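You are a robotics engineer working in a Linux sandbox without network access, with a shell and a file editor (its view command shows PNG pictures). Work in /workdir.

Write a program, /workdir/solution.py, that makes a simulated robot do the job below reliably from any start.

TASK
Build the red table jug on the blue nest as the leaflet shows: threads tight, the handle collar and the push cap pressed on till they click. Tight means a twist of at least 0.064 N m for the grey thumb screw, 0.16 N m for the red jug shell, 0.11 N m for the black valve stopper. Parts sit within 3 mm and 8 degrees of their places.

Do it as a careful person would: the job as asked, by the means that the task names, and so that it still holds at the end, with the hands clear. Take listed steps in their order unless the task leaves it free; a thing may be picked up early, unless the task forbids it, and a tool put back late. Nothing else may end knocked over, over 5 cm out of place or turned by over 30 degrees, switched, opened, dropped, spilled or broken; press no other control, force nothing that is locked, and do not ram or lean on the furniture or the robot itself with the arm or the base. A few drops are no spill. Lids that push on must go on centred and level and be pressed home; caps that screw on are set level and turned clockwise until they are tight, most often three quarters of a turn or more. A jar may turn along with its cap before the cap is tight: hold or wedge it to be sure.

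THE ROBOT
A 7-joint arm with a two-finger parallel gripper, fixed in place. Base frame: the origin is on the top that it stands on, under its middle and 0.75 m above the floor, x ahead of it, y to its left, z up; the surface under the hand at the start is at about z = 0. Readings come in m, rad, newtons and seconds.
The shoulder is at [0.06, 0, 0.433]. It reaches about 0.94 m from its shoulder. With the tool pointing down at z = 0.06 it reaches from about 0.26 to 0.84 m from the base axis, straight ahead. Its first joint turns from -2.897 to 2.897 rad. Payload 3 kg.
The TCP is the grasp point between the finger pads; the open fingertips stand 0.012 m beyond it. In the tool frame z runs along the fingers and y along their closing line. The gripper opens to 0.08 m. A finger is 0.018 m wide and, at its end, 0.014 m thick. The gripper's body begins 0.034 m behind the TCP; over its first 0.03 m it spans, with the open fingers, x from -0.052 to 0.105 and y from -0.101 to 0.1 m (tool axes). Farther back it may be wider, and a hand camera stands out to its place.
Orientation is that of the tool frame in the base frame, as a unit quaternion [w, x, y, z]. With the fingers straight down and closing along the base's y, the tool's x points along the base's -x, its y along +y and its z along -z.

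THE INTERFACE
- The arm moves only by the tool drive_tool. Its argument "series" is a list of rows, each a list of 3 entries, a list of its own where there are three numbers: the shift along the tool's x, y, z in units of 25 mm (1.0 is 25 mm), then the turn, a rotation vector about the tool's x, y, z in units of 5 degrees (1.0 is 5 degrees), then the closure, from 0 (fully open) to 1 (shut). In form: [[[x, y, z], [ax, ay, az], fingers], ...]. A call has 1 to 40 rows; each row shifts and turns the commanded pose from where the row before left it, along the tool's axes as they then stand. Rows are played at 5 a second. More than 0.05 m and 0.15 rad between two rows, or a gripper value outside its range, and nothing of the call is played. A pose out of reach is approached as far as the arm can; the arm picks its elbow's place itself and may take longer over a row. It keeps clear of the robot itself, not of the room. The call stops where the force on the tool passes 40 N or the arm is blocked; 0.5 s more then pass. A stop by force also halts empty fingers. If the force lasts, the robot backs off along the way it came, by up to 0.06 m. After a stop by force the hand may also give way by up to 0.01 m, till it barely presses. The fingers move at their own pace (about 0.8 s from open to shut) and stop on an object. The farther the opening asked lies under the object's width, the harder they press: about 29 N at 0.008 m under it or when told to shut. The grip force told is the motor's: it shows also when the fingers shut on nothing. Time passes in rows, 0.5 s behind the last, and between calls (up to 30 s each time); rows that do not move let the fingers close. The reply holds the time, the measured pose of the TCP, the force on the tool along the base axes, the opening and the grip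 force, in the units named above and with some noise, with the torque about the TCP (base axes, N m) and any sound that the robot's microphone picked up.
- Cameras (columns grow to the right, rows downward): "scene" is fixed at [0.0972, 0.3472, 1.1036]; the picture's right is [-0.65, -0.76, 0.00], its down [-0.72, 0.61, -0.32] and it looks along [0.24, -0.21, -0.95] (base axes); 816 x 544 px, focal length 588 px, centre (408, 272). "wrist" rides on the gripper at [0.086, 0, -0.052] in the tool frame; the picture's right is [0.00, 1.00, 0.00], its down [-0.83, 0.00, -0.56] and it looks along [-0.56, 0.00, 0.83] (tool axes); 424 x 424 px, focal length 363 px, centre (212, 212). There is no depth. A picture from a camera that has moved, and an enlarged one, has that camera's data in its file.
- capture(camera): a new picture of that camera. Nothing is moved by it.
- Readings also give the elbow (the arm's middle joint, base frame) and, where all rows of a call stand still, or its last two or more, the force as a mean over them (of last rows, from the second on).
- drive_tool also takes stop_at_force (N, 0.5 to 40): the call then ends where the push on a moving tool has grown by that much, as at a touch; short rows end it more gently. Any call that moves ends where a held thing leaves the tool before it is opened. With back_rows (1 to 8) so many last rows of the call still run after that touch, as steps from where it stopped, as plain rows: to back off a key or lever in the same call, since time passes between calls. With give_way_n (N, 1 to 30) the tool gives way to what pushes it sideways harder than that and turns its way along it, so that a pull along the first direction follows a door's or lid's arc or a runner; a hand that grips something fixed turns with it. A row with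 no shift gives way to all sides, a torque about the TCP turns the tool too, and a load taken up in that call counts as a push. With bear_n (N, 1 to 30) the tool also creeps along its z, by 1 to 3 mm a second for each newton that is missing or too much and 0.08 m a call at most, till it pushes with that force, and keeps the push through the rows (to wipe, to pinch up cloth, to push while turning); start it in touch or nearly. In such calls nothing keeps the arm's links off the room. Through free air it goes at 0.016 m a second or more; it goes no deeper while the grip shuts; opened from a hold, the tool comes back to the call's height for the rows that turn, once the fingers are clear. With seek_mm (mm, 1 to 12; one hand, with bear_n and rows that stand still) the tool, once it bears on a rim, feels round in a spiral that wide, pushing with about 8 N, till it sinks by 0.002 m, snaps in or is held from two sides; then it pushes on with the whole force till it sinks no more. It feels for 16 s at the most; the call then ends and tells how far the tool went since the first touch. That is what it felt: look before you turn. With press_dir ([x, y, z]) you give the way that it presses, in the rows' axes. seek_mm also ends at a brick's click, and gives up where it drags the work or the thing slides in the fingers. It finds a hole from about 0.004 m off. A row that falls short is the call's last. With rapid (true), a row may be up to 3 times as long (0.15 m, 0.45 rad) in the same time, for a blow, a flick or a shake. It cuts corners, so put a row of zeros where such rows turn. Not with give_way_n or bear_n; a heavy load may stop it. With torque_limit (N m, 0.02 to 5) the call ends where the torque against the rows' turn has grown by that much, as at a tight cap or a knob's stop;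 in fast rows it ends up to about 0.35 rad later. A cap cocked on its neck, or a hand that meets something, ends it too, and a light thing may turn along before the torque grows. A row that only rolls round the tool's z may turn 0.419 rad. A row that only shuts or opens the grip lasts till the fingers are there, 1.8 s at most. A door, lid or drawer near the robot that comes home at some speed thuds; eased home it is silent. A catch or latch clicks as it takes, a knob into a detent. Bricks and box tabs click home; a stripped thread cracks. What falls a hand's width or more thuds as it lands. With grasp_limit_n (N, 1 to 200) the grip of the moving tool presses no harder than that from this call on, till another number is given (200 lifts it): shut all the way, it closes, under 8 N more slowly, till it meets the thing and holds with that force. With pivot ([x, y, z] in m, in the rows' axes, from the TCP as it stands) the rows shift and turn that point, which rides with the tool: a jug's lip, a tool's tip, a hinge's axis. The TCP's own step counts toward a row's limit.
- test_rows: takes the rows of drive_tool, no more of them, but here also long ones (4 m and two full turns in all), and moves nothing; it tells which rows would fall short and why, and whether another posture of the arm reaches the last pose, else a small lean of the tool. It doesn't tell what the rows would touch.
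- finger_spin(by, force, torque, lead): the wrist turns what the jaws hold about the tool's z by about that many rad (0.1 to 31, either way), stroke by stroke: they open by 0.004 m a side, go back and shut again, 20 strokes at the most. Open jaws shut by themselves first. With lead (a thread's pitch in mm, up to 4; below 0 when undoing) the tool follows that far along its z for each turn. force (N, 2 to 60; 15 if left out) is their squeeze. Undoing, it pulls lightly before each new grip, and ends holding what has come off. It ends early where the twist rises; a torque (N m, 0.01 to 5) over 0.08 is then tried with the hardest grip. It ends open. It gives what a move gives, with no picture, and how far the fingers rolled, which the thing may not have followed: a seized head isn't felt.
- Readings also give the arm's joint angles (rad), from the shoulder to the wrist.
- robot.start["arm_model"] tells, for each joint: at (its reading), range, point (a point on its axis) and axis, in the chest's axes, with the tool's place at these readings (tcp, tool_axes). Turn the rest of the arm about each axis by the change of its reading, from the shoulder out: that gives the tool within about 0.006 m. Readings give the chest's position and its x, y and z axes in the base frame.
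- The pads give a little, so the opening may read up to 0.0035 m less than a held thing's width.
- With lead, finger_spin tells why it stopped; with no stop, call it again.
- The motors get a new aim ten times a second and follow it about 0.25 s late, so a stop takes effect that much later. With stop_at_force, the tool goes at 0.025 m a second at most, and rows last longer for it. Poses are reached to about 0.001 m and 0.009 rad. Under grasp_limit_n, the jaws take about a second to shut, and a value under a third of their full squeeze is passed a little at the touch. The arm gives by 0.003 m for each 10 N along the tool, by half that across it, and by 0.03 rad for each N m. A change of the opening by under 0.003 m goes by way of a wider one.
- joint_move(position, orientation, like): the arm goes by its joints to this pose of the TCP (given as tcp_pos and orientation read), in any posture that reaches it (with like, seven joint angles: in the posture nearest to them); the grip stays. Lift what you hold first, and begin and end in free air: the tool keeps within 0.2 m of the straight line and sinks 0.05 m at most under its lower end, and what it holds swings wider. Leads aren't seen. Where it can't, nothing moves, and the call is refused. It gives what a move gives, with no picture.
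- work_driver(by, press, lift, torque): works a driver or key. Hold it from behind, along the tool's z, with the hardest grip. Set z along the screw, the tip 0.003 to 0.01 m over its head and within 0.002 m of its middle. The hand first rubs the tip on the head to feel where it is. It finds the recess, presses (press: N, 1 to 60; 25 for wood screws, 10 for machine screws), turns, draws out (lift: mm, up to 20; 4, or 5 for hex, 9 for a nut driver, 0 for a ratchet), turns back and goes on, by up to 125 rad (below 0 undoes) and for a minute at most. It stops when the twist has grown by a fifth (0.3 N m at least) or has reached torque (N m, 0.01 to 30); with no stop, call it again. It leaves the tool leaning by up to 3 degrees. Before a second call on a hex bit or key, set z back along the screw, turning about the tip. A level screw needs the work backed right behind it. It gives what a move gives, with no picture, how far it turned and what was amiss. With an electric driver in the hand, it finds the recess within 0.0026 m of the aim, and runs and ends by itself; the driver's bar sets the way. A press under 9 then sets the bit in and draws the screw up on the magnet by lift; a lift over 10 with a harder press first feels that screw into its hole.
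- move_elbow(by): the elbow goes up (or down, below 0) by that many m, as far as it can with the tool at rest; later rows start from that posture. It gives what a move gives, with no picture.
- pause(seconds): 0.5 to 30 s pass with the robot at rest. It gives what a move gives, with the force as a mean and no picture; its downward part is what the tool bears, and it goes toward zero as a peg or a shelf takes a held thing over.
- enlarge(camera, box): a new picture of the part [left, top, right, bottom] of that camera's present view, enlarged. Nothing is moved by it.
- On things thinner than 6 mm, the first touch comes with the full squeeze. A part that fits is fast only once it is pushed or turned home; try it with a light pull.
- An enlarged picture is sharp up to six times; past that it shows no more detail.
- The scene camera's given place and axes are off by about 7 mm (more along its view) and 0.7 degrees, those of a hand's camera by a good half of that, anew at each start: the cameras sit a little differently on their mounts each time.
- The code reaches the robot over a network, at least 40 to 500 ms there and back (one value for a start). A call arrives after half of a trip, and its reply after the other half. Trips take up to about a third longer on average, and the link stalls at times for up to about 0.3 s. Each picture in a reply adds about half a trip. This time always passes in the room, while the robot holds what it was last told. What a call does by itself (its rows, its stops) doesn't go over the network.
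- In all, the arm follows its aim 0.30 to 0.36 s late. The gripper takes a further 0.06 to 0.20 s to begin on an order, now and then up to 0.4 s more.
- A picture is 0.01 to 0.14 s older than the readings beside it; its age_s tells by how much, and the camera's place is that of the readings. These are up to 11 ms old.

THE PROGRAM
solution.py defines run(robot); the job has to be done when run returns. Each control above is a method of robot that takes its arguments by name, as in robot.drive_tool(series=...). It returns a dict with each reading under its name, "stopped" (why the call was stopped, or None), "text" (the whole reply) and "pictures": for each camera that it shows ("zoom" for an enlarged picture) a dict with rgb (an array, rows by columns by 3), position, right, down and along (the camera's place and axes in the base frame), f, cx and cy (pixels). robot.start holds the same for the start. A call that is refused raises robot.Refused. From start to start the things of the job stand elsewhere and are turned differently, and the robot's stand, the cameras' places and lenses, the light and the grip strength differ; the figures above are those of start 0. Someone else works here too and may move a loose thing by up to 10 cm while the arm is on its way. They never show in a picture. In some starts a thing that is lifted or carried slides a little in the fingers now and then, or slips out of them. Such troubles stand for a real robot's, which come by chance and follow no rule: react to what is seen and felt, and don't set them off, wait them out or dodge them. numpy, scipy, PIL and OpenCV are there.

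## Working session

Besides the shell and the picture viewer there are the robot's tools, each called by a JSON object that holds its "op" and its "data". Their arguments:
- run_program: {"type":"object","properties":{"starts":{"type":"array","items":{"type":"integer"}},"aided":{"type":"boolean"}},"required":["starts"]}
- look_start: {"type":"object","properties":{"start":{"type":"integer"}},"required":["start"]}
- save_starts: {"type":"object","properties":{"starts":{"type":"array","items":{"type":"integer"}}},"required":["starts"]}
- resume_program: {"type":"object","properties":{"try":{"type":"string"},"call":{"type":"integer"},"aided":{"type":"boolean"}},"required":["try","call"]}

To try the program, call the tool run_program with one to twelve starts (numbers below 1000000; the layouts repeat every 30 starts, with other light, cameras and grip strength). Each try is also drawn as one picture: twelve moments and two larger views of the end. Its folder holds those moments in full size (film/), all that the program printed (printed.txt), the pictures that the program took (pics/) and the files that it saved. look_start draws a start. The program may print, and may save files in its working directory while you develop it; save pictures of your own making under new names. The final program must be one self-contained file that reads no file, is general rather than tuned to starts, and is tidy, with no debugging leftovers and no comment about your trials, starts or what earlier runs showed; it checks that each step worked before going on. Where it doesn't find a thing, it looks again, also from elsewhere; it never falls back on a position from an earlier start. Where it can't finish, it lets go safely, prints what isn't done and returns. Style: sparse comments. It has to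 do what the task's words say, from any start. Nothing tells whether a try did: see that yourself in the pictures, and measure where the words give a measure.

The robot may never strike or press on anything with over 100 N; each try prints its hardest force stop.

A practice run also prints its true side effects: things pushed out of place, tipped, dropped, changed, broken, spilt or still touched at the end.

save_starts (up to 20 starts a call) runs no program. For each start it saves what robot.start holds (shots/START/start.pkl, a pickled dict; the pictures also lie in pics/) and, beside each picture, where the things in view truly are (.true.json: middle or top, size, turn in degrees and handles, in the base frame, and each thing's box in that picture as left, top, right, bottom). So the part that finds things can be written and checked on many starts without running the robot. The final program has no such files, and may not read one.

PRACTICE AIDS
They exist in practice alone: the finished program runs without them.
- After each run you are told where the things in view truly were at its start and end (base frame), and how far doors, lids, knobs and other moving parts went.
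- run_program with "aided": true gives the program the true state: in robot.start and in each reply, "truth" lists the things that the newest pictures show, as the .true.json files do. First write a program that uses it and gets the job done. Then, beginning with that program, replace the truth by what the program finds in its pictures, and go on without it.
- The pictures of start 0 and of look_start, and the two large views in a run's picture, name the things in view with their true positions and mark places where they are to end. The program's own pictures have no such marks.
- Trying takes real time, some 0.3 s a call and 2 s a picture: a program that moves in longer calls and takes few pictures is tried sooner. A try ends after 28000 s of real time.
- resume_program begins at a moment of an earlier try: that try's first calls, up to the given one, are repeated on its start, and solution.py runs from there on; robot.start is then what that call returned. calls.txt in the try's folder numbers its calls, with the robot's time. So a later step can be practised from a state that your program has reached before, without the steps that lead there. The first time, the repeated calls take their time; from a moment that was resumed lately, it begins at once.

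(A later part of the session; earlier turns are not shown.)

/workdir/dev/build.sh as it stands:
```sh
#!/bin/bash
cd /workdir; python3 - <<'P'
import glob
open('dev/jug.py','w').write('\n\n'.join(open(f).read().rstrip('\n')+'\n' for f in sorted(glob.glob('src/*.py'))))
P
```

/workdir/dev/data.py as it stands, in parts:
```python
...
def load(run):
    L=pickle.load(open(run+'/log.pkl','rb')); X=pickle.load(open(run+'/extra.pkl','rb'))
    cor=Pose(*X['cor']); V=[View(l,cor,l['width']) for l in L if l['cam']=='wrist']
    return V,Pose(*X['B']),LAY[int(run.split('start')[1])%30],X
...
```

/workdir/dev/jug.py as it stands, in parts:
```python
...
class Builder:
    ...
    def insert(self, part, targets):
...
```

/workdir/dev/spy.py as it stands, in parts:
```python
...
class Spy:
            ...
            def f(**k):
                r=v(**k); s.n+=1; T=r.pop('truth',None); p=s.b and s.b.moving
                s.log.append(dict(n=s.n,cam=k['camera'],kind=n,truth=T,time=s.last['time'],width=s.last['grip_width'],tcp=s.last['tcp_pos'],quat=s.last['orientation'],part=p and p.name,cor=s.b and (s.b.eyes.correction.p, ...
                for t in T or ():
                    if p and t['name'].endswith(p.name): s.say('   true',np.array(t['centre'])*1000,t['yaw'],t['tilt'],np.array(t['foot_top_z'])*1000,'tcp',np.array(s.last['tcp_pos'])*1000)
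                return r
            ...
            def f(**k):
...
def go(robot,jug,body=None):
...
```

```bash
cd /workdir; cat src/b_shapes.py src/c_vision.py; cat dev/spy.py dev/lg.sh dev/pics.py dev/ed.py
```

```text
# ---------------------------------------------------------------- shapes (made in mm, kept in m)

def circle(radius, height, count=48, centre=(0, 0)):
    angles = (np.arange(count) + 0.5) * TAU / count
    return radius * spoke(angles) + [*centre, height], spoke(angles + np.pi / 2)


def segment(a, b, spacing=2 * MM):
    count = int(np.clip(np.linalg.norm(b - a) / spacing, 1, 24))
    shares = (np.arange(count)[:, None] + 0.5) / count
    return a + shares * (b - a), np.tile(unit(b - a), (count, 1))


def joined(pieces):
    pieces = list(pieces) or [(np.zeros((0, 3)), np.zeros((0, 3)))]
    return tuple(np.concatenate(column) for column in zip(*pieces))


class Lathe:
    """A turned body, from its (radius, height) section listed anticlockwise."""
    CELL, BORDER = 0.25 * MM, 10 * MM

    def __init__(self, *section, plain=()):
        self.section = np.array(section, float) * MM
        self.radius, self.top = self.section.max(0)
        self.bottom = self.section[:, 1].min()
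        self.plain = plain
        self.low, self.high = np.array([[-self.radius, -self.radius, self.bottom], [self.radius, self.radius, self.top]])
        cells = (self.section - [0, self.bottom - self.BORDER]) / self.CELL
        solid = np.zeros((cells.max(0)[::-1] + self.BORDER / self.CELL).astype(int), np.uint8)
        cv2.fillPoly(solid, [np.round(cells * 16).astype(np.int32)], 1, shift=4)
        inside = ndimage.distance_transform_edt(solid)
        self.field = (ndimage.distance_transform_edt(1 - solid) - np.maximum(inside - 1, 0)) * self.CELL

    def distance(self, points):
        place = np.stack([points[..., 2] - self.bottom + self.BORDER, np.hypot(points[..., 0], points[..., 1])]) / self.CELL
        cell = [np.clip(np.rint(x), 0, n - 1).astype(int) for x, n in zip(place, self.field.shape)]
        return self.field[cell[0], cell[1]] + np.hypot(place[0] - cell[0], place[1] - cell[1]) * self.CELL

    def edges(self, eye):
        ahead = np.roll(self.section, -1, 0)
        normals = unit(ahead - self.section)[:, ::-1] * [1, -1]
        reach, bearing = max(np.hypot(*eye[:2]), 1e-6), heading(eye)
        pieces = []
        for i, ((r, z), (r2, z2), normal) in enumerate(zip(self.section, ahead, normals)):
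            before = normals[i - 1]
            if r > 0:
                points, tangents = circle(r, z, int(np.clip(TAU * r / (1.5 * MM), 24, 96)))
                sight = np.stack([((eye - points)[:, :2] * points[:, :2]).sum(1) / r, eye[2] - points[:, 2]], 1)
                keep = (sight @ before > 0) != (sight @ normal > 0)
                if before @ normal < 0.85 and i not in self.plain:
                    keep |= sight @ normal > 0
                pieces.append((points[keep], tangents[keep]))
            if abs(normal[0]) > 0.05 and max(r, r2) > 0:
                grazing = (r - (eye[2] - z) * normal[1] / normal[0]) / reach
                if abs(grazing) < 1 and normal[0] > 0:
                    for side in spoke(bearing + np.arccos(grazing) * np.array([-1, 1])):
                        pieces.append(segment(r * side + z * UP, r2 * side + z2 * UP, 1.5 * MM))
        return joined(pieces)


class Block:
    """A box with rounded edges; only the rim of its top counts as an edge to look for."""

    def __init__(self, low, high, bevel=0.0):
        self.low, self.high, self.bevel = np.array(low) * MM, np.array(high) * MM, bevel * MM

    def distance(self, points):
        beyond = np.maximum(self.low - points, points - self.high) + self.bevel
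        return np.linalg.norm(np.maximum(beyond, 0), axis=-1) + np.minimum(beyond.max(-1), 0) - self.bevel

    def edges(self, eye):
        (x0, y0, _), (x1, y1, z) = self.low + self.bevel, self.high - self.bevel
        corners = np.array([[x0, y0, z], [x1, y0, z], [x1, y1, z], [x0, y1, z]])
        points, tangents = joined(segment(a, b, 1.2 * MM) for a, b in zip(corners, np.roll(corners, -1, 0)))
        if not self.bevel:
            return points, tangents
        outward = np.cross(tangents, UP)
        limb = unit(np.cross(tangents, eye - points))
        keep = ((eye - points) * outward).sum(1) < 0
        return (points + self.bevel * limb)[keep], tangents[keep]


class Rod:
    """A bent rod through knots (x, y, z, radius)."""

    def __init__(self, *knots):
        knots = np.array(knots, float) * MM
        self.knots, self.radii = knots[:, :3], knots[:, 3]
        self.low, self.high = (self.knots - knots[:, 3:]).min(0), (self.knots + knots[:, 3:]).max(0)

    def distance(self, points):
        nearest = np.full(points.shape[:-1], np.inf)
        for a, b, ra, rb in zip(self.knots, self.knots[1:], self.radii, self.radii[1:]):
            share = np.clip((points - a) @ (b - a) / ((b - a) @ (b - a)), 0, 1)
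            nearest = np.minimum(nearest, np.linalg.norm(points - a - share[..., None] * (b - a), axis=-1) - ra - share * (rb - ra))
        return nearest

    def edges(self, eye):
        pieces = []
        for a, b, ra, rb in zip(self.knots, self.knots[1:], self.radii, self.radii[1:]):
            across = unit(np.cross(b - a, eye - a))
            pieces += [segment(a + side * ra * across, b + side * rb * across) for side in (-1, 1)]
        return joined(pieces)


class Wedge:
    """The convex body spanned by its corners."""

    def __init__(self, *corners):
        corners = np.array(corners) * MM
        self.planes = spatial.ConvexHull(corners).equations
        self.low, self.high = corners.min(0), corners.max(0)

    def distance(self, points):
        return (points @ self.planes[:, :3].T + self.planes[:, 3]).max(-1)


class Heap:
    """The cells of a plan that are taken, up to a height."""

    def __init__(self, taken, cell, height):
        self.cell, self.field = cell, (ndimage.distance_transform_edt(~taken) - 0.5) * cell
        self.high = np.array([len(taken) // 2 * cell] * 2 + [height])
        self.low = self.high * [-1, -1, 0]

    def distance(self, points):
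        cells = np.clip(np.rint((points - self.low) / self.cell), 0, len(self.field) - 1).astype(int)
        return np.maximum(self.field[cells[..., 0], cells[..., 1]], points[..., 2] - self.high[2])


class Marks:
    """Edges that belong to no solid."""

    def __init__(self, *pieces):
        self.pieces = joined(pieces)
        self.low, self.high = self.pieces[0].min(0), self.pieces[0].max(0)

    def distance(self, points):
        return np.full(points.shape[:-1], np.inf)

    def edges(self, eye):
        return self.pieces


class Shape:
    def __init__(self, *solids):
        self.solids = solids
        self.low, self.high = np.min([s.low for s in solids], 0), np.max([s.high for s in solids], 0)
        self.middle, self.span = (self.low + self.high) / 2, np.linalg.norm(self.high - self.low) / 2
        self.round = abs(self.middle[0]) < MM

    @cached_property
    def surface(self):
        """Points all over the surface, and their normals."""
        points = np.random.default_rng(0).uniform(self.low - 3 * MM, self.high + 3 * MM, (20000, 3))
        step = 0.5 * MM * np.eye(3)
        points = points[np.argsort(np.abs(self.distance(points)))[:4000]]
        for _ in range(3):
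            slope = unit(self.distance(points[:, None] + step) - self.distance(points[:, None] - step))
            points -= slope * self.distance(points)[:, None]
        keep = np.abs(self.distance(points)) < 0.3 * MM
        return points[keep], slope[keep]

    @cached_property
    def skin(self):
        """A few points spread evenly over the surface."""
        points = self.surface[0]
        chosen, gaps = [0], np.full(len(points), np.inf)
        while len(chosen) < 160:
            gaps = np.minimum(gaps, np.linalg.norm(points - points[chosen[-1]], axis=1))
            chosen.append(gaps.argmax())
        return points[chosen]

    @cached_property
    def core(self):
        return self.surface[0].mean(0)

    @cached_property
    def rests(self):
        """The axes of each way that the shape can lie on a table."""
        corners = self.surface[0][spatial.ConvexHull(self.surface[0]).vertices] - self.core
        tilts = np.radians(np.arange(0, 181, 3))
        sides = [0.0] if self.round else np.radians(np.arange(0, 360, 3))
        turns = np.array([[turn([0, tilt, 0]) @ yawed(side) for side in sides] for tilt in tilts])
        heights = -(turns[..., 2, :] @ corners.T).min(-1)
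        heights[0], heights[-1] = heights[0].mean(), heights[-1].mean()
        lowest = heights <= ndimage.minimum_filter(heights, 13, mode=("nearest", "wrap"))
        lowest[:4, 1:] = lowest[-4:, 1:] = False
        return turns[lowest]

    def resting(self, axes, point=(0, 0, 0)):
        """The pose with these axes that has its core over the point and touches the table."""
        pose = Pose(point - axes @ self.core, axes)
        return pose.raised(-(pose @ self.surface[0])[:, 2].min())

    def distance(self, points):
        return np.min([solid.distance(points) for solid in self.solids], 0)

    def hides(self, points, eye):
        steps = np.r_[1:12:1.0, 12:60:1.5, 60:150:3.0] * MM
        rays = points[:, None] + steps[:, None] * unit(eye - points)[:, None]
        return (self.distance(rays) < -0.2 * MM).any(1)

    def edges(self, eye):
        points, tangents = joined(solid.edges(eye) for solid in self.solids)
        seen = ~self.hides(points, eye)
        return points[seen], tangents[seen]
# ---------------------------------------------------------------- pictures

TONES = np.log(np.arange(256, dtype=np.float32) + 20)
FINGERTIP = np.array([(x, y, z) for x in (-11, 11) for y, z in ((-0.5, 13), (16, 13), (34, -25), (-0.5, -25))]) * MM


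def ramp(value, low, high):
    return np.clip((value - low) / (high - low), 0, 1)


def band(value, a, b, c, d):
    return ramp(value, a, b) * ramp(value, d, c)


def neutral(red, blue):
    return band(red, 0.3, 0.43, 0.7, 0.82) * band(blue - 0.2 * red, 0.0, 0.06, 0.22, 0.29)


COLOURS = {
    "mat": lambda red, blue, light: band(blue - 0.2 * red, -0.1, -0.06, 0.035, 0.06) * ramp(red, 0.5, 0.4) * ramp(light, -1, -0.7),
    "blue": lambda red, blue, light: band(blue - red, -0.24, -0.15, 0.25, 0.45) * ramp(blue, 0.2, 0.3),
    "black": lambda red, blue, light: np.maximum(ramp(light, -0.45, -0.8) * ramp(red, 0.85, 0.7) * ramp(blue, -0.1, 0),
                                                 neutral(red, blue) * ramp(light, 0.5, -0.5)),
    "grey": lambda red, blue, light: neutral(red, blue) * band(light, -0.6, -0.2, 0.6, 1.2),
    "white": lambda red, blue, light: neutral(red, blue) * ramp(light, -0.3, 0.4),
    "steel": lambda red, blue, light: neutral(red, blue) * ramp(light, -1, -0.5),
    "brown": lambda red, blue, light: band(red, 0.6, 0.75, 1.05, 1.25) * band(blue, -0.15, -0.05, 0.14, 0.24),
    "red": lambda red, blue, light: ramp(red + 0.5 * np.maximum(light, 0), 0.85, 1.15) * ramp(blue, -0.2, -0.05),
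    "yellow": lambda red, blue, light: ramp(blue - 0.2 * red, -0.08, -0.22),
}


def chroma(tones):
    return np.stack([tones[..., 0] - tones[..., 1], tones[..., 2] - tones[..., 1], tones[..., 1]])


def sample(image, pixels):
    pixels = pixels.astype(np.float32)
    return cv2.remap(image, pixels[..., 0], pixels[..., 1], cv2.INTER_LINEAR, borderMode=cv2.BORDER_REPLICATE)


class View:
    def __init__(self, picture, correction=Pose(), opening=None):
        axes = np.stack([picture["right"], picture["down"], picture["along"]], 1)
        self.given = Pose(picture["position"], Rotation.from_matrix(axes).as_matrix())
        self.camera = self.given @ correction
        self.focal, self.centre = picture["f"], np.array([picture["cx"], picture["cy"]]) - 0.5
        self.rgb = cv2.GaussianBlur(np.asarray(picture["rgb"], np.uint8), (0, 0), 0.7)
        self.size = np.array(self.rgb.shape[1::-1])
        self.clear = np.pad(np.ones(self.size[::-1] - 6, np.uint8), 3)
        if opening is not None:
            for side in (-1, 1):
                tip = self.project((FINGERTIP + [0, opening / 2, 0]) * [1, side, 1], MOUNT @ correction)
                cv2.fillConvexPoly(self.clear, cv2.convexHull(np.rint(tip).astype(np.int32)), 0)
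        tints = chroma(TONES[self.rgb[::4, ::4]])
        mat = (tints[0] < -0.2) & (tints[1] < -0.15)
        self.balance = np.median(tints[:, mat], 1) if mat.mean() > 0.05 else np.float32([-0.42, -0.3, 4.75])

    def tones(self, pixels):
        return TONES[sample(self.rgb, pixels)]

    def colour(self, name, pixels):
        """How well these pixels fit a colour, from 0 to 1. Colours are taken against that of the green mat."""
        return COLOURS[name](*(chroma(self.tones(pixels)) - self.balance[:, None, None])) * self.shows(pixels)

    def plan(self, name, points):
        """The colour's fit at these points, and whether they are in view."""
        pixels = self.project(points)
        return self.colour(name, pixels), self.shows(pixels)

    def project(self, points, camera=None):
        camera = camera or self.camera
        local = (points - camera.p) @ camera.R
        return self.centre + self.focal * local[..., :2] / np.maximum(local[..., 2:], 1e-3)

    def ground(self, pixels, height=0.0):
        local = (np.asarray(pixels, float) - self.centre) / self.focal
        rays = np.concatenate([local, np.ones_like(local[..., :1])], -1) @ self.camera.R.T
        return self.camera.p + rays * (height - self.camera.p[2]) / np.minimum(rays[..., 2:], -1e-3)

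    def shows(self, pixels):
        cells = np.clip(np.rint(pixels), 0, self.size - 1).astype(int)
        return self.clear[cells[..., 1], cells[..., 0]] > 0

    def grain(self, point):
        """The size of a pixel at this point."""
        return np.linalg.norm(point - self.camera.p) / self.focal


class Trace:
    """A shape's edges in one view, and the steps in tone found across each of them."""

    def __init__(self, view, shape, pose, reach, camera=None, screens=()):
        camera = camera or view.camera
        points, tangents = shape.edges(pose.inverse() @ camera.p)
        pixels = view.project(pose @ points, camera)
        along = view.project(pose @ (points + 0.1 * MM * tangents), camera) - pixels
        keep = view.shows(pixels)
        for screen, place in screens:
            keep &= ~screen.hides(place.inverse() @ (pose @ points), place.inverse() @ camera.p)
        self.view, self.points, self.tangents, self.pixels = view, points[keep], tangents[keep], pixels[keep]
        along = unit(along[keep])
        self.normals = along[:, ::-1] * [1, -1]
        self.grain = np.linalg.norm(pose.p - camera.p) / view.focal
        half = int(reach / self.grain) + 4
        self.offsets = np.arange(-half, half + 0.1, 0.5)
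        self.strength = np.zeros((len(self.points), len(self.offsets)))
        self.peaks = np.full(self.strength.shape, np.inf)
        if len(self.points):
            self.scan(along)

    def scan(self, along):
        line = self.pixels[:, None] + self.offsets[:, None] * self.normals[:, None]
        tones = sum(self.view.tones(line + s * along[:, None]) for s in (-1.5, 0, 1.5)) / 3
        slope = np.zeros_like(self.strength)
        slope[:, 2:-2] = np.linalg.norm(tones[:, 4:] - tones[:, :-4], axis=-1)
        left, right = np.roll(slope, 1, 1), np.roll(slope, -1, 1)
        peak = (slope > left) & (slope >= right) & (slope > 0.04) & (left > 0) & (right > 0)
        fine = 0.25 * (right - left) / np.maximum(2 * slope - left - right, 1e-9)
        self.peaks = np.where(peak, self.offsets + fine, np.inf)
        self.strength = np.where(peak, slope ** 2 / (slope ** 2 + 0.12 ** 2), 0)

    def moved(self, pose, camera=None):
        return ((self.view.project(pose @ self.points, camera) - self.pixels) * self.normals).sum(1)

    def pull(self, moved, width):
        """For each edge point: how far off its likeliest step lies, and how much that counts."""
        misses = self.peaks - moved[:, None]
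        weights = self.strength * np.exp(-0.5 * (misses / width) ** 2)
        rows, best = np.arange(len(moved)), weights.argmax(1)
        weight = weights[rows, best]
        return np.where(weight > 0, misses[rows, best], 0), weight

    def support(self, moved, width):
        """How much of a step the edge points land on, for each row of shifts."""
        spread = max(width / self.grain, 0.8)
        near = np.exp(-0.5 * ((self.offsets[:, None] - self.offsets) / spread) ** 2)
        field = np.pad(np.minimum(self.strength @ near, self.strength.max(1, keepdims=True)), ((0, 0), (1, 1)))
        cells = np.clip(np.rint(2 * (moved - self.offsets[0])) + 1, 0, field.shape[1] - 1).astype(int)
        return field[np.arange(len(field)), cells].sum(-1)


def as_seen(view, shape, pose):
    """The shape's edges, moved onto the steps that the view shows beside them; None if it shows too few."""
    trace = Trace(view, shape, pose, 1.2 * MM)
    miss, weight = trace.pull(np.zeros(len(trace.points)), 0.8 * MM / trace.grain)
    depth = (pose @ trace.points - view.camera.p) @ view.camera.R[:, 2]
    shifts = trace.normals * (miss * depth / view.focal)[:, None] @ view.camera.R[:, :2].T
    keep = weight > 0.3
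    return Shape(Marks(((trace.points + shifts @ pose.R)[keep], trace.tangents[keep]))) if keep.sum() > 25 else None


def align(traces, place, values, reach, prior, trials=None):
    """Moves the values till the edges lie on the steps. place(values, view) gives (pose, camera)."""
    values, prior = np.array(values, float), np.array(prior, float)
    nudges = np.diag(prior * 1e-3)
    slopes = [np.stack([t.moved(*place(values + n, t.view)) - t.moved(*place(values, t.view)) for n in nudges], 1) * 1e3
              for t in traces]
    if trials is not None:
        supports = sum(trace.support(trials / prior @ slope.T, 0.5 * MM) for trace, slope in zip(traces, slopes))
        values, reach = values + trials[np.argmax(supports)], 1.6 * MM
    for width in np.geomspace(reach / 2, 0.15 * MM, 10):
        normal, push, weights = np.eye(len(values)), -values / prior, []
        for trace, slope in zip(traces, slopes):
            spread = max(width / trace.grain, 0.8)
            miss, weight = trace.pull(trace.moved(*place(values, trace.view)), spread)
            normal += slope.T * weight @ slope / (2 * spread) ** 2
            push += slope.T @ (weight * miss) / (2 * spread) ** 2
            weights.append(weight)
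        values += prior * np.linalg.solve(normal, push)
    weights = np.concatenate(weights)
    return values, weights.mean() if len(weights) > 20 else 0.0


def fit(views, shape, place, prior, reach=2 * MM, screens=(), rounds=2, trials=None):
    """Fits a shape to the views; returns the values and the share of its edges that were found."""
    values = np.zeros(len(prior))
    for _ in range(rounds):
        traces = [Trace(view, shape, place(values, view)[0], reach, place(values, view)[1], screens) for view in views]
        values, score = align(traces, place, values, reach, prior, trials)
        reach, trials = np.clip(reach / 2.5, 0.8 * MM, 1.6 * MM), None
    return values, score


def refit(views, shape, pose, play, frame=None, screens=()):
    """The pose that fits best within the play: three shifts and three turns, along the frame's axes and about its origin."""
    play = np.maximum(play, 1e-6)
    frame = frame or Pose(pose @ shape.middle)
    local = frame.inverse() @ pose

    def place(values, view):
        return frame @ Pose(values[:3], turn(values[3:])) @ local, view.camera

    reach = np.linalg.norm(play[:3]) + np.linalg.norm(play[3:]) * shape.span
    trials = None
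    if reach > 1.5 * MM:
        trials = np.random.default_rng(0).uniform(-1, 1, (4000, 6)) * play * np.linspace(0, 1, 4000)[:, None] ** 0.3
    values, score = fit(views, shape, place, play, min(reach, 25 * MM), screens, 3, trials)
    return place(values, views[0])[0], score
import sys,pickle,time,traceback,os,resource
sys.path.insert(0,'/workdir/dev')
import numpy as np
np.set_printoptions(precision=2,suppress=True,linewidth=200)
def fmt(x):
    if isinstance(x,(float,np.floating)): return f'{x:.2f}'
    if isinstance(x,(list,tuple)): return '['+' '.join(fmt(y) for y in x)+']'
    return str(x)
class Spy:
    """Logs calls, stops and (when aided) the truth about the part in hand; the program itself never sees any of it."""
    def __init__(s,robot,jug):
        s.r=robot; s.log=[]; s.t0=time.time(); s.last=robot.start; s.n=0; s.f=open('log.txt','w',buffering=1); s.b=None; s.jug=jug; s.events=[]
        jug.LOG[0]=s.say
    def dump(s,tag,*extra):
        s.nd=getattr(s,'nd',0)+1
        if s.nd>6: return
        b=s.b; T={(k if isinstance(k,str) else 'T:'+k.name):(v[0] if k in('walls','clutter','tall','camera') else None,v[1]) for k,v in b.room.things.items()}
        pickle.dump(dict(things=T,floor=b.room.floor,pose=b.arm.pose,joints=b.arm.joints,width=b.arm.width,load=b.mover.load,nest=b.survey.nest,low=b.survey.low,high=b.survey.high,extra=extra,tint=b.eyes.tint),open(f'dump_{tag}_{s.n}.pkl','wb'))
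    def say(s,*a):
        if a[0]=='DUMP': return s.dump(*a[1:])
        line=' '.join(fmt(x) for x in a); s.f.write(f"{s.last['time']:.0f} #{s.n} {line}\n")
        if a[0] in('TROUBLE','TROUBLE again','SLID','REFUSED') or (a[0]=='HEARD' and a[1]!='snap'): s.events.append(f"{s.last['time']:.0f}:{line.replace('TROUBLE ','')[:48]}")
    def __getattr__(s,n):
        v=getattr(s.r,n)
        if n in('capture','enlarge'):
            def f(**k):
                r=v(**k); s.n+=1; T=r.pop('truth',None); p=s.b and s.b.moving
                s.log.append(dict(n=s.n,cam=k['camera'],kind=n,truth=T,time=s.last['time'],width=s.last['grip_width'],tcp=s.last['tcp_pos'],quat=s.last['orientation'],part=p and p.name,cor=s.b and (s.b.eyes.correction.p,s.b.eyes.correction.R)))
                for t in T or ():
                    if p and t['name'].endswith(p.name): s.say('   true',np.array(t['centre'])*1000,t['yaw'],t['tilt'],np.array(t['foot_top_z'])*1000,'tcp',np.array(s.last['tcp_pos'])*1000)
                return r
            return f
        if n in('drive_tool','joint_move','pause'):
            def f(**k):
                try: s.last=v(**k)
                except s.r.Refused as e: s.n+=1; s.say('REFUSED',n,e,s.last['joint angles'],k if n=='joint_move' else ''); raise
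                s.n+=1; r=s.last; r.pop('truth',None)
                if r['stopped']: s.say('   stop',r['stopped'][:110],r['wrist_force'])
                if r.get('heard'): s.say('HEARD',r['heard'])
                for key in r:
                    if 'short' in key or 'fell' in key: s.say('   ',key,r[key])
                if 'short' in r['text']: s.say('   short',[l for l in r['text'].split('\n') if 'short' in l][0][:200])
                return r
            return f
        return v
def go(robot,jug,body=None):
    s=Spy(robot,jug); init=jug.Builder.__init__
    def hook(self,r): init(self,r); s.b=self
    jug.Builder.__init__=hook
    try: (body or jug.run)(s)
    except Exception: s.say(traceback.format_exc()); print(traceback.format_exc()[-500:])
    finally:
        pickle.dump(s.log,open('log.pkl','wb'))
        print(f"sim {s.last['time']:.0f} real {time.time()-s.t0:.0f} cpu {time.process_time():.0f} mem {resource.getrusage(0).ru_maxrss//1000}",s.events[:6])
#!/bin/bash
# lg.sh RUN from to [true]
grep -v -e ' aim out of' -e ' aim no free' -e ' stop stopped in row .*\(as was asked\|amount asked\)' runs/$1/log.txt | { [ -n "$4" ] && cat || grep -v ' true '; } | awk -v a=${2:-0} -v b=${3:-99999} '$1>=a && $1<=b' | sed -e 's/  */ /g' -e 's/\[ /[/g' -e 's/; the commanded pose.*one//' | cut -c1-${W:-150}
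import sys,pickle,glob,json,cv2,numpy as np
sys.path.insert(0,'/workdir/dev')
from mont import mont
def entries(run):
    run='/workdir/runs/'+run
    L=pickle.load(open(run+'/log.pkl','rb')); F=sorted(glob.glob(run+'/pics/*.png'),key=lambda f:int(f.split('/')[-1].split('_')[0]))
    F=[f for f in F if not f.split('/')[-1].startswith('000')]
    for l,f in zip(L,F): l['file']=f
    return L
def picture(f):
    j=json.load(open(f[:-4]+'.json')); j['rgb']=cv2.imread(f)[...,::-1].copy(); return j
def view(l,jug,tint=None):
    v=jug.View(picture(l['file']),jug.Pose(*l['cor']),l['width'])
    if tint is not None: v.balance[:2]=tint
    return v
if __name__=='__main__':
    L=[l for l in entries(sys.argv[1]) if int(sys.argv[2])<=l['n']<=int(sys.argv[3])]
    mont([picture(l['file'])['rgb'] for l in L],'/workdir/view/m.png',int(sys.argv[4]) if len(sys.argv)>4 else 4,[str(l['n']) for l in L],int(sys.argv[5]) if len(sys.argv)>5 else 300)
import sys
def sub(f,a,b,n=1):
    p='/workdir/src/'+f+'.py'; s=open(p).read()
    assert s.count(a)>=1,(f,a[:70]); assert n!=1 or s.count(a)==1,(f,'multi',a[:70])
    open(p,'w').write(s.replace(a,b))
def func(f,start,end,new):
    """replace from the line starting with `start` up to (not including) the line starting with `end` (or EOF)"""
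    p='/workdir/src/'+f+'.py'; s=open(p).read(); i=s.index(start); j=len(s) if end is None else s.index(end,i+1)
    open(p,'w').write(s[:i]+new+s[j:])
```

```bash
cd /workdir; python3 - <<'P'
s=open('dev/spy.py').read()
s=s.replace("""                s.n+=1; r=s.last; r.pop('truth',None)
""","""                s.n+=1; r=s.last; r.pop('truth',None)
                if r['time']>s.limit or sum('SLID' not in e and 'HEARD' not in e for e in s.events)>s.most: raise RuntimeError('dev limit')
""")
s=s.replace("s.events=[]\n","s.events=[]; s.limit=2300; s.most=9\n")
open('dev/spy.py','w').write(s)
P
bash dev/build.sh; python3 -c "import solution"; free -m; df -h /workdir | tail -1; du -sh runs
```

```text
               total        used        free      shared  buff/cache   available
Mem:            3984         339        3572          13         294        3645
Swap:              0           0           0
/dev/vda        252G  2.3G   79G   3% /
793M	runs
```

{"op": "run_program", "data": {"starts": [0,1,11,5,6,3,9,22], "aided": true}}

```text
start 0: the program ran to its end; ended at 145 s after 88 calls; force stops 0; side effects: none; picture: runs/023_start0/film.png
truly, at the start (base frame, m): black jug foot middle [0.35, 0.304, 0.013], turned -129.0 degrees; brown rubber cushion middle [0.73, 0.269, 0.01], turned 9.0 degrees; wide glass liner middle [0.629, 0.079, 0.056], turned 28.0 degrees; white neck gasket middle [0.543, -0.019, 0.006], turned -49.0 degrees; gold trim ring middle [0.274, -0.005, 0.005], turned -158.0 degrees; steel tea strainer middle [0.41, -0.316, 0.023], turned -58.0 degrees; yellow valve pin middle [0.466, 0.007, 0.015], turned 8.0 degrees; grey thumb screw middle [0.581, 0.301, 0.013], turned 46.0 degrees; red jug shell middle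 [0.834, 0.141, 0.072], turned 133.0 degrees; black handle collar middle [0.362, -0.246, 0.063], turned 45.0 degrees; black valve stopper middle [0.258, -0.122, 0.014], turned -137.0 degrees; red push cap middle [0.331, -0.147, 0.009], turned 20.0 degrees; jug leaflet middle [0.667, -0.138, 0.133], turned -135.0 degrees
truly, at the end (base frame, m): black jug foot middle [0.35, 0.304, 0.013], turned -129.0 degrees; brown rubber cushion middle [0.73, 0.269, 0.01], turned 9.0 degrees; wide glass liner middle [0.629, 0.079, 0.056], turned 28.0 degrees; white neck gasket middle [0.543, -0.019, 0.006], turned -49.0 degrees; gold trim ring middle [0.274, -0.005, 0.005], turned -158.0 degrees; steel tea strainer middle [0.41, -0.316, 0.023], turned -58.0 degrees; yellow valve pin middle [0.466, 0.007, 0.015], turned 8.0 degrees; grey thumb screw middle [0.581, 0.301, 0.013], turned 46.0 degrees; red jug shell middle [0.834, 0.141, 0.072], turned 133.0 degrees; black handle collar middle [0.362, -0.246, 0.063], turned 45.0 degrees; black valve stopper middle [0.258, -0.122, 0.014], turned -137.0 degrees; red push cap middle [0.331, -0.147, 0.009], turned 20.0 degrees; red buffer middle [0.145, -0.308, 0.011], turned -135.0 degrees; jug leaflet middle [0.667, -0.138, 0.133], turned -135.0 degrees; silver core plate middle [0.138, -0.449, 0.008], turned -135.0 degrees
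kdir/dev/jug.py", line 1844, in build
    log('DUMP', 'room')  #D
    ~~~^^^^^^^^^^^^^^^^
  File "/workdir/dev/jug.py", line 20, in log
    def log(*a): LOG[0](*a)  #D
                 ~~~~~~^^^^
  File "/workdir/dev/spy.py", line 20, in say
    if a[0]=='DUMP': return s.dump(*a[1:])
                            ~~~~~~^^^^^^^^
  File "/workdir/dev/spy.py", line 15, in dump
    s.nd=getattr(s,'nd',0)+1
         ~~~~~~~~~~~~~~~~~^~
TypeError: unsupported operand type(s) for +: 'function' and 'int'

sim 144 real 167 cpu 43 mem 217 ['52:REFUSED joint_move it found no way there; nothin']

start 1: the program ran to its end; ended at 194 s after 100 calls; force stops 0; side effects: none; picture: runs/023_start1/film.png
truly, at the start (base frame, m): black jug foot middle [0.601, -0.09, 0.013], turned 9.0 degrees; brown rubber cushion middle [0.719, -0.279, 0.01], turned 83.0 degrees; wide glass liner middle [0.611, -0.263, 0.056], turned 86.0 degrees; white neck gasket middle [0.309, -0.191, 0.006], turned -162.0 degrees; gold trim ring middle [0.258, -0.064, 0.005], turned -155.0 degrees; steel tea strainer middle [0.514, -0.282, 0.023], turned 34.0 degrees; grey thumb screw middle [0.72, -0.003, 0.013], turned -32.0 degrees; red jug shell middle [0.839, -0.276, 0.072], turned -21.0 degrees; black handle collar middle [0.039, -0.428, 0.025], turned 161.0 degrees; black valve stopper middle [0.409, -0.269, 0.014], turned 6.0 degrees; red push cap middle [0.262, -0.266, 0.009], turned 8.0 degrees; jug leaflet middle [0.452, -0.493, 0.133], turned -180.0 degrees
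truly, at the end (base frame, m): black jug foot middle [0.601, -0.09, 0.013], turned 9.0 degrees; brown rubber cushion middle [0.719, -0.279, 0.01], turned 83.0 degrees; wide glass liner middle [0.611, -0.263, 0.056], turned 86.0 degrees; white neck gasket middle [0.309, -0.191, 0.006], turned -162.0 degrees; gold trim ring middle [0.258, -0.064, 0.005], turned -155.0 degrees; steel tea strainer middle [0.514, -0.282, 0.023], turned 34.0 degrees; yellow valve pin middle [0.141, -0.193, 0.015], turned 16.0 degrees; grey thumb screw middle [0.72, -0.003, 0.013], turned -32.0 degrees; red jug shell middle [0.839, -0.276, 0.072], turned -21.0 degrees; black handle collar middle [0.039, -0.428, 0.025], turned 161.0 degrees; black valve stopper middle [0.409, -0.269, 0.014], turned 6.0 degrees; red push cap middle [0.262, -0.266, 0.009], turned 8.0 degrees; red buffer middle [-0.065, -0.22, 0.011], turned -180.0 degrees; silver core plate middle [-0.17, -0.315, 0.008], turned 180.0 degrees; red buffer middle [-0.065, -0.145, 0.011], turned -180.0 degrees; blue retainer plate middle [-0.2, -0.22, 0.005], turned -180.0 degrees
kdir/dev/jug.py", line 1844, in build
    log('DUMP', 'room')  #D
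    ~~~^^^^^^^^^^^^^^^^
  File "/workdir/dev/jug.py", line 20, in log
    def log(*a): LOG[0](*a)  #D
                 ~~~~~~^^^^
  File "/workdir/dev/spy.py", line 20, in say
    if a[0]=='DUMP': return s.dump(*a[1:])
                            ~~~~~~^^^^^^^^
  File "/workdir/dev/spy.py", line 15, in dump
    s.nd=getattr(s,'nd',0)+1
         ~~~~~~~~~~~~~~~~~^~
TypeError: unsupported operand type(s) for +: 'function' and 'int'

sim 194 real 238 cpu 77 mem 218 []

start 11: the program ran to its end; ended at 162 s after 88 calls; force stops 0; side effects: none; picture: runs/023_start11/film.png
truly, at the start (base frame, m): black jug foot middle [0.482, -0.124, 0.013], turned 100.0 degrees; wide glass liner middle [0.456, -0.295, 0.056], turned -131.0 degrees; white neck gasket middle [0.34, -0.04, 0.006], turned -73.0 degrees; steel tea strainer middle [0.424, 0.055, 0.023], turned -43.0 degrees; yellow valve pin middle [0.059, -0.413, 0.015], turned -112.0 degrees; grey thumb screw middle [0.624, -0.028, 0.013], turned 42.0 degrees; red jug shell middle [0.646, -0.191, 0.072], turned -138.0 degrees; black handle collar middle [0.082, -0.33, 0.063], turned 0.0 degrees; black valve stopper middle [0.158, -0.202, 0.014], turned 167.0 degrees; red push cap middle [0.201, -0.35, 0.009], turned 14.0 degrees
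truly, at the end (base frame, m): black jug foot middle [0.482, -0.124, 0.013], turned 100.0 degrees; brown rubber cushion middle [0.333, -0.324, 0.01], turned -14.0 degrees; wide glass liner middle [0.456, -0.295, 0.056], turned -131.0 degrees; white neck gasket middle [0.34, -0.04, 0.006], turned -73.0 degrees; gold trim ring middle [0.231, -0.085, 0.005], turned -70.0 degrees; steel tea strainer middle [0.424, 0.055, 0.023], turned -43.0 degrees; yellow valve pin middle [0.059, -0.413, 0.015], turned -112.0 degrees; grey thumb screw middle [0.624, -0.028, 0.013], turned 42.0 degrees; red jug shell middle [0.646, -0.191, 0.072], turned -138.0 degrees; black handle collar middle [0.082, -0.33, 0.063], turned 0.0 degrees; black valve stopper middle [0.158, -0.202, 0.014], turned 167.0 degrees; red push cap middle [0.201, -0.35, 0.009], turned 14.0 degrees; red buffer middle [-0.115, -0.22, 0.011], turned -180.0 degrees; jug leaflet middle [0.407, -0.495, 0.133], turned -179.0 degrees; silver core plate middle [-0.22, -0.315, 0.008], turned 180.0 degrees
kdir/dev/jug.py", line 1844, in build
    log('DUMP', 'room')  #D
    ~~~^^^^^^^^^^^^^^^^
  File "/workdir/dev/jug.py", line 20, in log
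    def log(*a): LOG[0](*a)  #D
                 ~~~~~~^^^^
  File "/workdir/dev/spy.py", line 20, in say
    if a[0]=='DUMP': return s.dump(*a[1:])
                            ~~~~~~^^^^^^^^
  File "/workdir/dev/spy.py", line 15, in dump
    s.nd=getattr(s,'nd',0)+1
         ~~~~~~~~~~~~~~~~~^~
TypeError: unsupported operand type(s) for +: 'function' and 'int'

sim 162 real 183 cpu 42 mem 218 []

start 5: the program ran to its end; ended at 71 s after 46 calls; force stops 0; side effects: none; picture: runs/023_start5/film.png
truly, at the start (base frame, m): black jug foot middle [0.397, 0.248, 0.013], turned -24.0 degrees; brown rubber cushion middle [0.48, -0.071, 0.01], turned 133.0 degrees; wide glass liner middle [0.468, 0.051, 0.056], turned 83.0 degrees; white neck gasket middle [0.303, 0.163, 0.006], turned 104.0 degrees; gold trim ring middle [0.189, 0.113, 0.005], turned 3.0 degrees; steel tea strainer middle [0.129, -0.166, 0.023], turned 166.0 degrees; yellow valve pin middle [0.412, -0.11, 0.015], turned 93.0 degrees; grey thumb screw middle [0.448, 0.165, 0.013], turned 33.0 degrees; red jug shell middle [0.742, 0.134, 0.072], turned -117.0 degrees; black handle collar middle [0.311, -0.348, 0.028], turned -171.0 degrees; black valve stopper middle [0.222, -0.128, 0.014], turned 174.0 degrees; red push cap middle [0.356, -0.086, 0.009], turned 145.0 degrees; jug leaflet middle [0.586, -0.176, 0.133], turned -135.0 degrees
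truly, at the end (base frame, m): black jug foot middle [0.397, 0.248, 0.013], turned -24.0 degrees; brown rubber cushion middle [0.48, -0.071, 0.01], turned 133.0 degrees; wide glass liner middle [0.468, 0.051, 0.056], turned 83.0 degrees; white neck gasket middle [0.303, 0.163, 0.006], turned 104.0 degrees; gold trim ring middle [0.189, 0.113, 0.005], turned 3.0 degrees; steel tea strainer middle [0.129, -0.166, 0.023], turned 166.0 degrees; yellow valve pin middle [0.412, -0.11, 0.015], turned 93.0 degrees; grey thumb screw middle [0.448, 0.165, 0.013], turned 33.0 degrees; red jug shell middle [0.742, 0.134, 0.072], turned -117.0 degrees; black handle collar middle [0.311, -0.348, 0.028], turned -171.0 degrees; black valve stopper middle [0.222, -0.128, 0.014], turned 174.0 degrees; red push cap middle [0.356, -0.086, 0.009], turned 145.0 degrees
n route
    log('DUMP', 'route', goal, joints)  #D
    ~~~^^^^^^^^^^^^^^^^^^^^^^^^^^^^^^^
  File "/workdir/dev/jug.py", line 20, in log
    def log(*a): LOG[0](*a)  #D
                 ~~~~~~^^^^
  File "/workdir/dev/spy.py", line 20, in say
    if a[0]=='DUMP': return s.dump(*a[1:])
                            ~~~~~~^^^^^^^^
  File "/workdir/dev/spy.py", line 15, in dump
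    s.nd=getattr(s,'nd',0)+1
         ~~~~~~~~~~~~~~~~~^~
TypeError: unsupported operand type(s) for +: 'function' and 'int'

sim 71 real 68 cpu 7 mem 143 []

start 6: the program ran to its end; ended at 66 s after 39 calls; force stops 0; side effects: none; picture: runs/023_start6/film.png
truly, at the start (base frame, m): black jug foot middle [0.033, 0.527, 0.013], turned -65.0 degrees; brown rubber cushion middle [0.122, 0.762, 0.01], turned 62.0 degrees; wide glass liner middle [0.278, 0.408, 0.056], turned 116.0 degrees; white neck gasket middle [0.027, 0.38, 0.006], turned -63.0 degrees; gold trim ring middle [0.212, 0.155, 0.005], turned -87.0 degrees; steel tea strainer middle [0.18, 0.438, 0.023], turned 123.0 degrees; yellow valve pin middle [0.253, 0.225, 0.015], turned -23.0 degrees; grey thumb screw middle [0.178, 0.574, 0.013], turned -59.0 degrees; red jug shell middle [0.285, 0.547, 0.072], turned 176.0 degrees; black handle collar middle [0.359, -0.041, 0.025], turned -123.0 degrees; black valve stopper middle [0.301, 0.299, 0.014], turned -11.0 degrees; red push cap middle [0.368, -0.043, 0.009], turned -154.0 degrees; jug leaflet middle [0.491, 0.33, 0.133], turned -88.0 degrees
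truly, at the end (base frame, m): black jug foot middle [0.033, 0.527, 0.013], turned -65.0 degrees; brown rubber cushion middle [0.122, 0.762, 0.01], turned 62.0 degrees; wide glass liner middle [0.278, 0.408, 0.056], turned 116.0 degrees; white neck gasket middle [0.027, 0.38, 0.006], turned -63.0 degrees; gold trim ring middle [0.212, 0.155, 0.005], turned -87.0 degrees; steel tea strainer middle [0.18, 0.438, 0.023], turned 123.0 degrees; yellow valve pin middle [0.253, 0.225, 0.015], turned -23.0 degrees; grey thumb screw middle [0.178, 0.574, 0.013], turned -59.0 degrees; red jug shell middle [0.285, 0.547, 0.072], turned 176.0 degrees; black handle collar middle [0.359, -0.041, 0.025], turned -123.0 degrees; black valve stopper middle [0.301, 0.299, 0.014], turned -11.0 degrees; red push cap middle [0.368, -0.043, 0.009], turned -154.0 degrees; red buffer middle [0.22, -0.165, 0.011], turned -90.0 degrees; silver core plate middle [0.315, -0.27, 0.008], turned -90.0 degrees; red buffer middle [0.145, -0.165, 0.011], turned -90.0 degrees; blue retainer plate middle [0.22, -0.3, 0.005], turned -90.0 degrees
n route
    log('DUMP', 'route', goal, joints)  #D
    ~~~^^^^^^^^^^^^^^^^^^^^^^^^^^^^^^^
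  File "/workdir/dev/jug.py", line 20, in log
    def log(*a): LOG[0](*a)  #D
                 ~~~~~~^^^^
  File "/workdir/dev/spy.py", line 20, in say
    if a[0]=='DUMP': return s.dump(*a[1:])
                            ~~~~~~^^^^^^^^
  File "/workdir/dev/spy.py", line 15, in dump
    s.nd=getattr(s,'nd',0)+1
         ~~~~~~~~~~~~~~~~~^~
TypeError: unsupported operand type(s) for +: 'function' and 'int'

sim 66 real 64 cpu 7 mem 143 []

start 3: the program ran to its end; ended at 71 s after 43 calls; force stops 0; side effects: none; picture: runs/023_start3/film.png
truly, at the start (base frame, m): black jug foot middle [0.452, 0.306, 0.013], turned 126.0 degrees; brown rubber cushion middle [0.438, 0.448, 0.01], turned 64.0 degrees; wide glass liner middle [0.533, 0.12, 0.056], turned -66.0 degrees; white neck gasket middle [0.317, 0.02, 0.006], turned -146.0 degrees; gold trim ring middle [0.475, 0.024, 0.005], turned -70.0 degrees; steel tea strainer middle [0.315, 0.326, 0.023], turned 144.0 degrees; yellow valve pin middle [0.279, 0.212, 0.015], turned 157.0 degrees; grey thumb screw middle [0.696, 0.226, 0.013], turned 90.0 degrees; red jug shell middle [0.759, 0.387, 0.072], turned 102.0 degrees; black handle collar middle [0.302, -0.034, 0.031], turned -157.0 degrees; black valve stopper middle [0.22, 0.255, 0.014], turned -158.0 degrees; red push cap middle [0.4, -0.229, 0.009], turned 43.0 degrees; jug leaflet middle [0.606, -0.075, 0.133], turned -135.0 degrees
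truly, at the end (base frame, m): black jug foot middle [0.452, 0.306, 0.013], turned 126.0 degrees; brown rubber cushion middle [0.438, 0.448, 0.01], turned 64.0 degrees; wide glass liner middle [0.533, 0.12, 0.056], turned -66.0 degrees; white neck gasket middle [0.317, 0.02, 0.006], turned -146.0 degrees; gold trim ring middle [0.475, 0.024, 0.005], turned -70.0 degrees; steel tea strainer middle [0.315, 0.326, 0.023], turned 144.0 degrees; yellow valve pin middle [0.279, 0.212, 0.015], turned 157.0 degrees; grey thumb screw middle [0.696, 0.226, 0.013], turned 90.0 degrees; red jug shell middle [0.759, 0.387, 0.072], turned 102.0 degrees; black handle collar middle [0.302, -0.034, 0.031], turned -157.0 degrees; black valve stopper middle [0.22, 0.255, 0.014], turned -158.0 degrees; red push cap middle [0.4, -0.229, 0.009], turned 43.0 degrees; red buffer middle [0.021, -0.184, 0.011], turned -135.0 degrees; red buffer middle [0.074, -0.237, 0.011], turned -135.0 degrees; blue retainer plate middle [-0.021, -0.332, 0.005], turned -135.0 degrees; black ejector plate middle [-0.085, -0.269, 0.006], turned -135.0 degrees
n route
    log('DUMP', 'route', goal, joints)  #D
    ~~~^^^^^^^^^^^^^^^^^^^^^^^^^^^^^^^
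  File "/workdir/dev/jug.py", line 20, in log
    def log(*a): LOG[0](*a)  #D
                 ~~~~~~^^^^
  File "/workdir/dev/spy.py", line 20, in say
    if a[0]=='DUMP': return s.dump(*a[1:])
                            ~~~~~~^^^^^^^^
  File "/workdir/dev/spy.py", line 15, in dump
    s.nd=getattr(s,'nd',0)+1
         ~~~~~~~~~~~~~~~~~^~
TypeError: unsupported operand type(s) for +: 'function' and 'int'

sim 70 real 69 cpu 7 mem 142 []

start 9: the program ran to its end; ended at 59 s after 43 calls; force stops 0; side effects: none; picture: runs/023_start9/film.png
truly, at the start (base frame, m): black jug foot middle [0.495, 0.359, 0.013], turned -136.0 degrees; brown rubber cushion middle [0.653, 0.564, 0.01], turned -173.0 degrees; wide glass liner middle [0.638, 0.138, 0.056], turned -129.0 degrees; white neck gasket middle [0.586, 0.035, 0.006], turned -1.0 degrees; gold trim ring middle [0.406, 0.007, 0.005], turned 136.0 degrees; steel tea strainer middle [0.489, 0.058, 0.023], turned -160.0 degrees; yellow valve pin middle [0.351, -0.038, 0.015], turned -95.0 degrees; grey thumb screw middle [0.641, 0.345, 0.013], turned 48.0 degrees; red jug shell middle [0.811, 0.245, 0.072], turned -122.0 degrees; black handle collar middle [0.353, 0.181, 0.054], turned -115.0 degrees; black valve stopper middle [0.292, -0.183, 0.014], turned 78.0 degrees; red push cap middle [0.559, 0.282, 0.009], turned 94.0 degrees; jug leaflet middle [0.682, -0.08, 0.133], turned -134.0 degrees; red buffer middle [0.18, -0.202, 0.011], turned -135.0 degrees; silver core plate middle [0.173, -0.343, 0.008], turned -135.0 degrees
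truly, at the end (base frame, m): black jug foot middle [0.495, 0.359, 0.013], turned -136.0 degrees; brown rubber cushion middle [0.653, 0.564, 0.01], turned -173.0 degrees; wide glass liner middle [0.638, 0.138, 0.056], turned -129.0 degrees; white neck gasket middle [0.586, 0.035, 0.006], turned -1.0 degrees; gold trim ring middle [0.406, 0.007, 0.005], turned 136.0 degrees; steel tea strainer middle [0.489, 0.058, 0.023], turned -160.0 degrees; yellow valve pin middle [0.351, -0.038, 0.015], turned -95.0 degrees; grey thumb screw middle [0.641, 0.345, 0.013], turned 48.0 degrees; red jug shell middle [0.811, 0.245, 0.072], turned -122.0 degrees; black handle collar middle [0.353, 0.181, 0.054], turned -115.0 degrees; black valve stopper middle [0.292, -0.183, 0.014], turned 78.0 degrees; red push cap middle [0.559, 0.282, 0.009], turned 94.0 degrees; red buffer middle [0.18, -0.202, 0.011], turned -135.0 degrees; silver core plate middle [0.173, -0.343, 0.008], turned -135.0 degrees; red buffer middle [0.127, -0.149, 0.011], turned -135.0 degrees; blue retainer plate middle [0.085, -0.297, 0.005], turned -135.0 degrees
n route
    log('DUMP', 'route', goal, joints)  #D
    ~~~^^^^^^^^^^^^^^^^^^^^^^^^^^^^^^^
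  File "/workdir/dev/jug.py", line 20, in log
    def log(*a): LOG[0](*a)  #D
                 ~~~~~~^^^^
  File "/workdir/dev/spy.py", line 20, in say
    if a[0]=='DUMP': return s.dump(*a[1:])
                            ~~~~~~^^^^^^^^
  File "/workdir/dev/spy.py", line 15, in dump
    s.nd=getattr(s,'nd',0)+1
         ~~~~~~~~~~~~~~~~~^~
TypeError: unsupported operand type(s) for +: 'function' and 'int'

sim 59 real 60 cpu 7 mem 143 ['59:REFUSED joint_move it found no way there; nothin', '59:REFUSED joint_move it found no way there; nothin']

start 22: the program ran to its end; ended at 159 s after 89 calls; force stops 0; side effects: none; picture: runs/023_start22/film.png
truly, at the start (base frame, m): black jug foot middle [0.606, 0.249, 0.013], turned 80.0 degrees; brown rubber cushion middle [0.779, 0.251, 0.01], turned 60.0 degrees; wide glass liner middle [0.647, 0.108, 0.056], turned 129.0 degrees; white neck gasket middle [0.377, 0.182, 0.006], turned 41.0 degrees; gold trim ring middle [0.353, 0.053, 0.005], turned -173.0 degrees; steel tea strainer middle [0.6, 0.028, 0.023], turned -17.0 degrees; yellow valve pin middle [0.495, 0.059, 0.015], turned 145.0 degrees; grey thumb screw middle [0.563, 0.389, 0.013], turned 103.0 degrees; red jug shell middle [0.885, 0.325, 0.072], turned 68.0 degrees; black handle collar middle [0.53, -0.075, 0.013], turned -120.0 degrees; black valve stopper middle [0.534, -0.253, 0.014], turned 118.0 degrees; red push cap middle [0.47, -0.312, 0.009], turned -141.0 degrees; jug leaflet middle [0.764, -0.064, 0.133], turned -137.0 degrees
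truly, at the end (base frame, m): black jug foot middle [0.606, 0.249, 0.013], turned 80.0 degrees; wide glass liner middle [0.647, 0.108, 0.056], turned 129.0 degrees; white neck gasket middle [0.377, 0.182, 0.006], turned 41.0 degrees; gold trim ring middle [0.353, 0.053, 0.005], turned -173.0 degrees; steel tea strainer middle [0.6, 0.028, 0.023], turned -17.0 degrees; yellow valve pin middle [0.495, 0.059, 0.015], turned 145.0 degrees; grey thumb screw middle [0.563, 0.389, 0.013], turned 103.0 degrees; black handle collar middle [0.53, -0.075, 0.013], turned -120.0 degrees; black valve stopper middle [0.534, -0.253, 0.014], turned 118.0 degrees; red push cap middle [0.47, -0.312, 0.009], turned -141.0 degrees; jug leaflet middle [0.764, -0.064, 0.133], turned -137.0 degrees; red buffer middle [0.216, -0.237, 0.011], turned -135.0 degrees; red buffer middle [0.163, -0.184, 0.011], turned -135.0 degrees
kdir/dev/jug.py", line 1844, in build
    log('DUMP', 'room')  #D
    ~~~^^^^^^^^^^^^^^^^
  File "/workdir/dev/jug.py", line 20, in log
    def log(*a): LOG[0](*a)  #D
                 ~~~~~~^^^^
  File "/workdir/dev/spy.py", line 20, in say
    if a[0]=='DUMP': return s.dump(*a[1:])
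                            ~~~~~~^^^^^^^^
  File "/workdir/dev/spy.py", line 15, in dump
    s.nd=getattr(s,'nd',0)+1
         ~~~~~~~~~~~~~~~~~^~
TypeError: unsupported operand type(s) for +: 'function' and 'int'

sim 158 real 222 cpu 83 mem 219 []
```

```bash
cd /workdir; sed -i "s/s.nd=getattr(s,'nd',0)+1/s.nd+=1/; s/s.limit=2300;/s.limit=2300; s.nd=0;/" dev/spy.py; for s in 0 9 5; do echo == $s; W=330 dev/lg.sh 023_start$s 0 75 | grep -v -e '^ ' | head -8; done; cat dev/fake.py | head -60; ls runs/023_start9
```

```text
== 0
3 #3 nest [0.44 0.09 0. ] 0.93
28 #24 cal 7 7 [442.29 81.14 0. ] 44.64 [-2.56 6.94 -1.28] [0.51 -0.3 0.07] 0.80 [-0.77 -0.11 0. ]
28 #24 bench -135.36 0.83 [12. 216. 0.] [-504. -351.] [477. 427.5]
52 #40 REFUSED joint_move it found no way there; nothing moved [-1.00 -0.28 -0.02 2.47 -0.19 1.21 -0.54] {'position': [0.14821813495571634, -0.14671144702966377, 0.44209320497180227], 'orientation': [-0.11102477592097018, 0.661832964408665, 0.7346055892687189, 0.10002626939407142], 'like': [-1.1708668621787073, -1.12002053751453
52 #40 aim it found no way there; nothing moved
== 9
4 #4 nest [0.48 0.19 0. ] 0.91
37 #26 cal 7 7 [479.04 187.96 0. ] 44.42 [3.26 4.49 5.01] [0.63 -0.1 -0.27] 0.77 [-0.98 0.19 0. ]
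37 #26 bench -135.58 0.85 [36. 240. 0.] [-549. -351.] [531. 409.5]
59 #42 REFUSED joint_move it found no way there; nothing moved [-0.74 -0.49 -0.04 2.65 -0.20 1.23 -0.52] {'position': [0.1929244703943751, -0.12724612147702571, 0.39046050065598203], 'orientation': [-0.18519340404378443, 0.642468517346584, 0.7252761440745646, 0.1640491455433074], 'like': [-1.015669352256948, -0.8886707354422336,
59 #42 aim it found no way there; nothing moved
59 #43 REFUSED joint_move it found no way there; nothing moved [-0.74 -0.49 -0.04 2.65 -0.20 1.23 -0.52] {'position': [0.19166466554960698, -0.12146706292953849, 0.45018156854088465], 'orientation': [-0.1496305640833973, 0.7716180214341397, 0.586000776401576, 0.19702642804176798], 'like': [-1.1605687922899097, -1.048162104877686
59 #43 aim it found no way there; nothing moved
59 #43 Traceback (most recent call last):
== 5
4 #4 nest [0.34 0.04 0. ] 0.90
34 #25 cal 7 7 [335.48 45.84 0. ] 44.90 [3.28 -2.5 2.8 ] [0.09 0.05 0.12] 0.81 [0.44 -0.72 0. ]
34 #25 bench -135.10 0.84 [6. 240. 0.] [-522. -355.5] [535.5 382.5]
71 #46 Traceback (most recent call last):
calls.txt
film
film.png
log.pkl
log.txt
pics
printed.txt
solution.pycat: dev/fake.py: No such file or directory
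```

```bash
cd /workdir; python3 - <<'P'
s=open('dev/spy.py').read()
s=s.replace("""        s.nd+=1
        if s.nd>6: return
""","""        if tag=='route':
            if s.b.moving is None or 'aim' in [f.name for f in traceback.extract_stack()]: return
            s.nd+=1
            if s.nd>6: return
""")
open('dev/spy.py','w').write(s)
P
cat > /tmp/t.py <<'P'
import sys,pickle,os
sys.path.insert(0,'/workdir/dev'); os.chdir('/tmp')
import spy,jug
class R:
    start=pickle.load(open('/workdir/shots/0/start.pkl','rb'))
    class Refused(Exception): pass
def body(s):
    b=jug.Builder(s); jug.log('DUMP','room'); jug.log('DUMP','route',1,2); b.moving=jug.FOOT; jug.log('DUMP','route',1,2); print('ok')
spy.go(R(),jug,body)
P
python3 /tmp/t.py; ls /tmp/dump*
```

```text
ok
sim 0 real 0 cpu 1 mem 106 []
/tmp/dump_room_0.pkl
/tmp/dump_route_0.pkl
```

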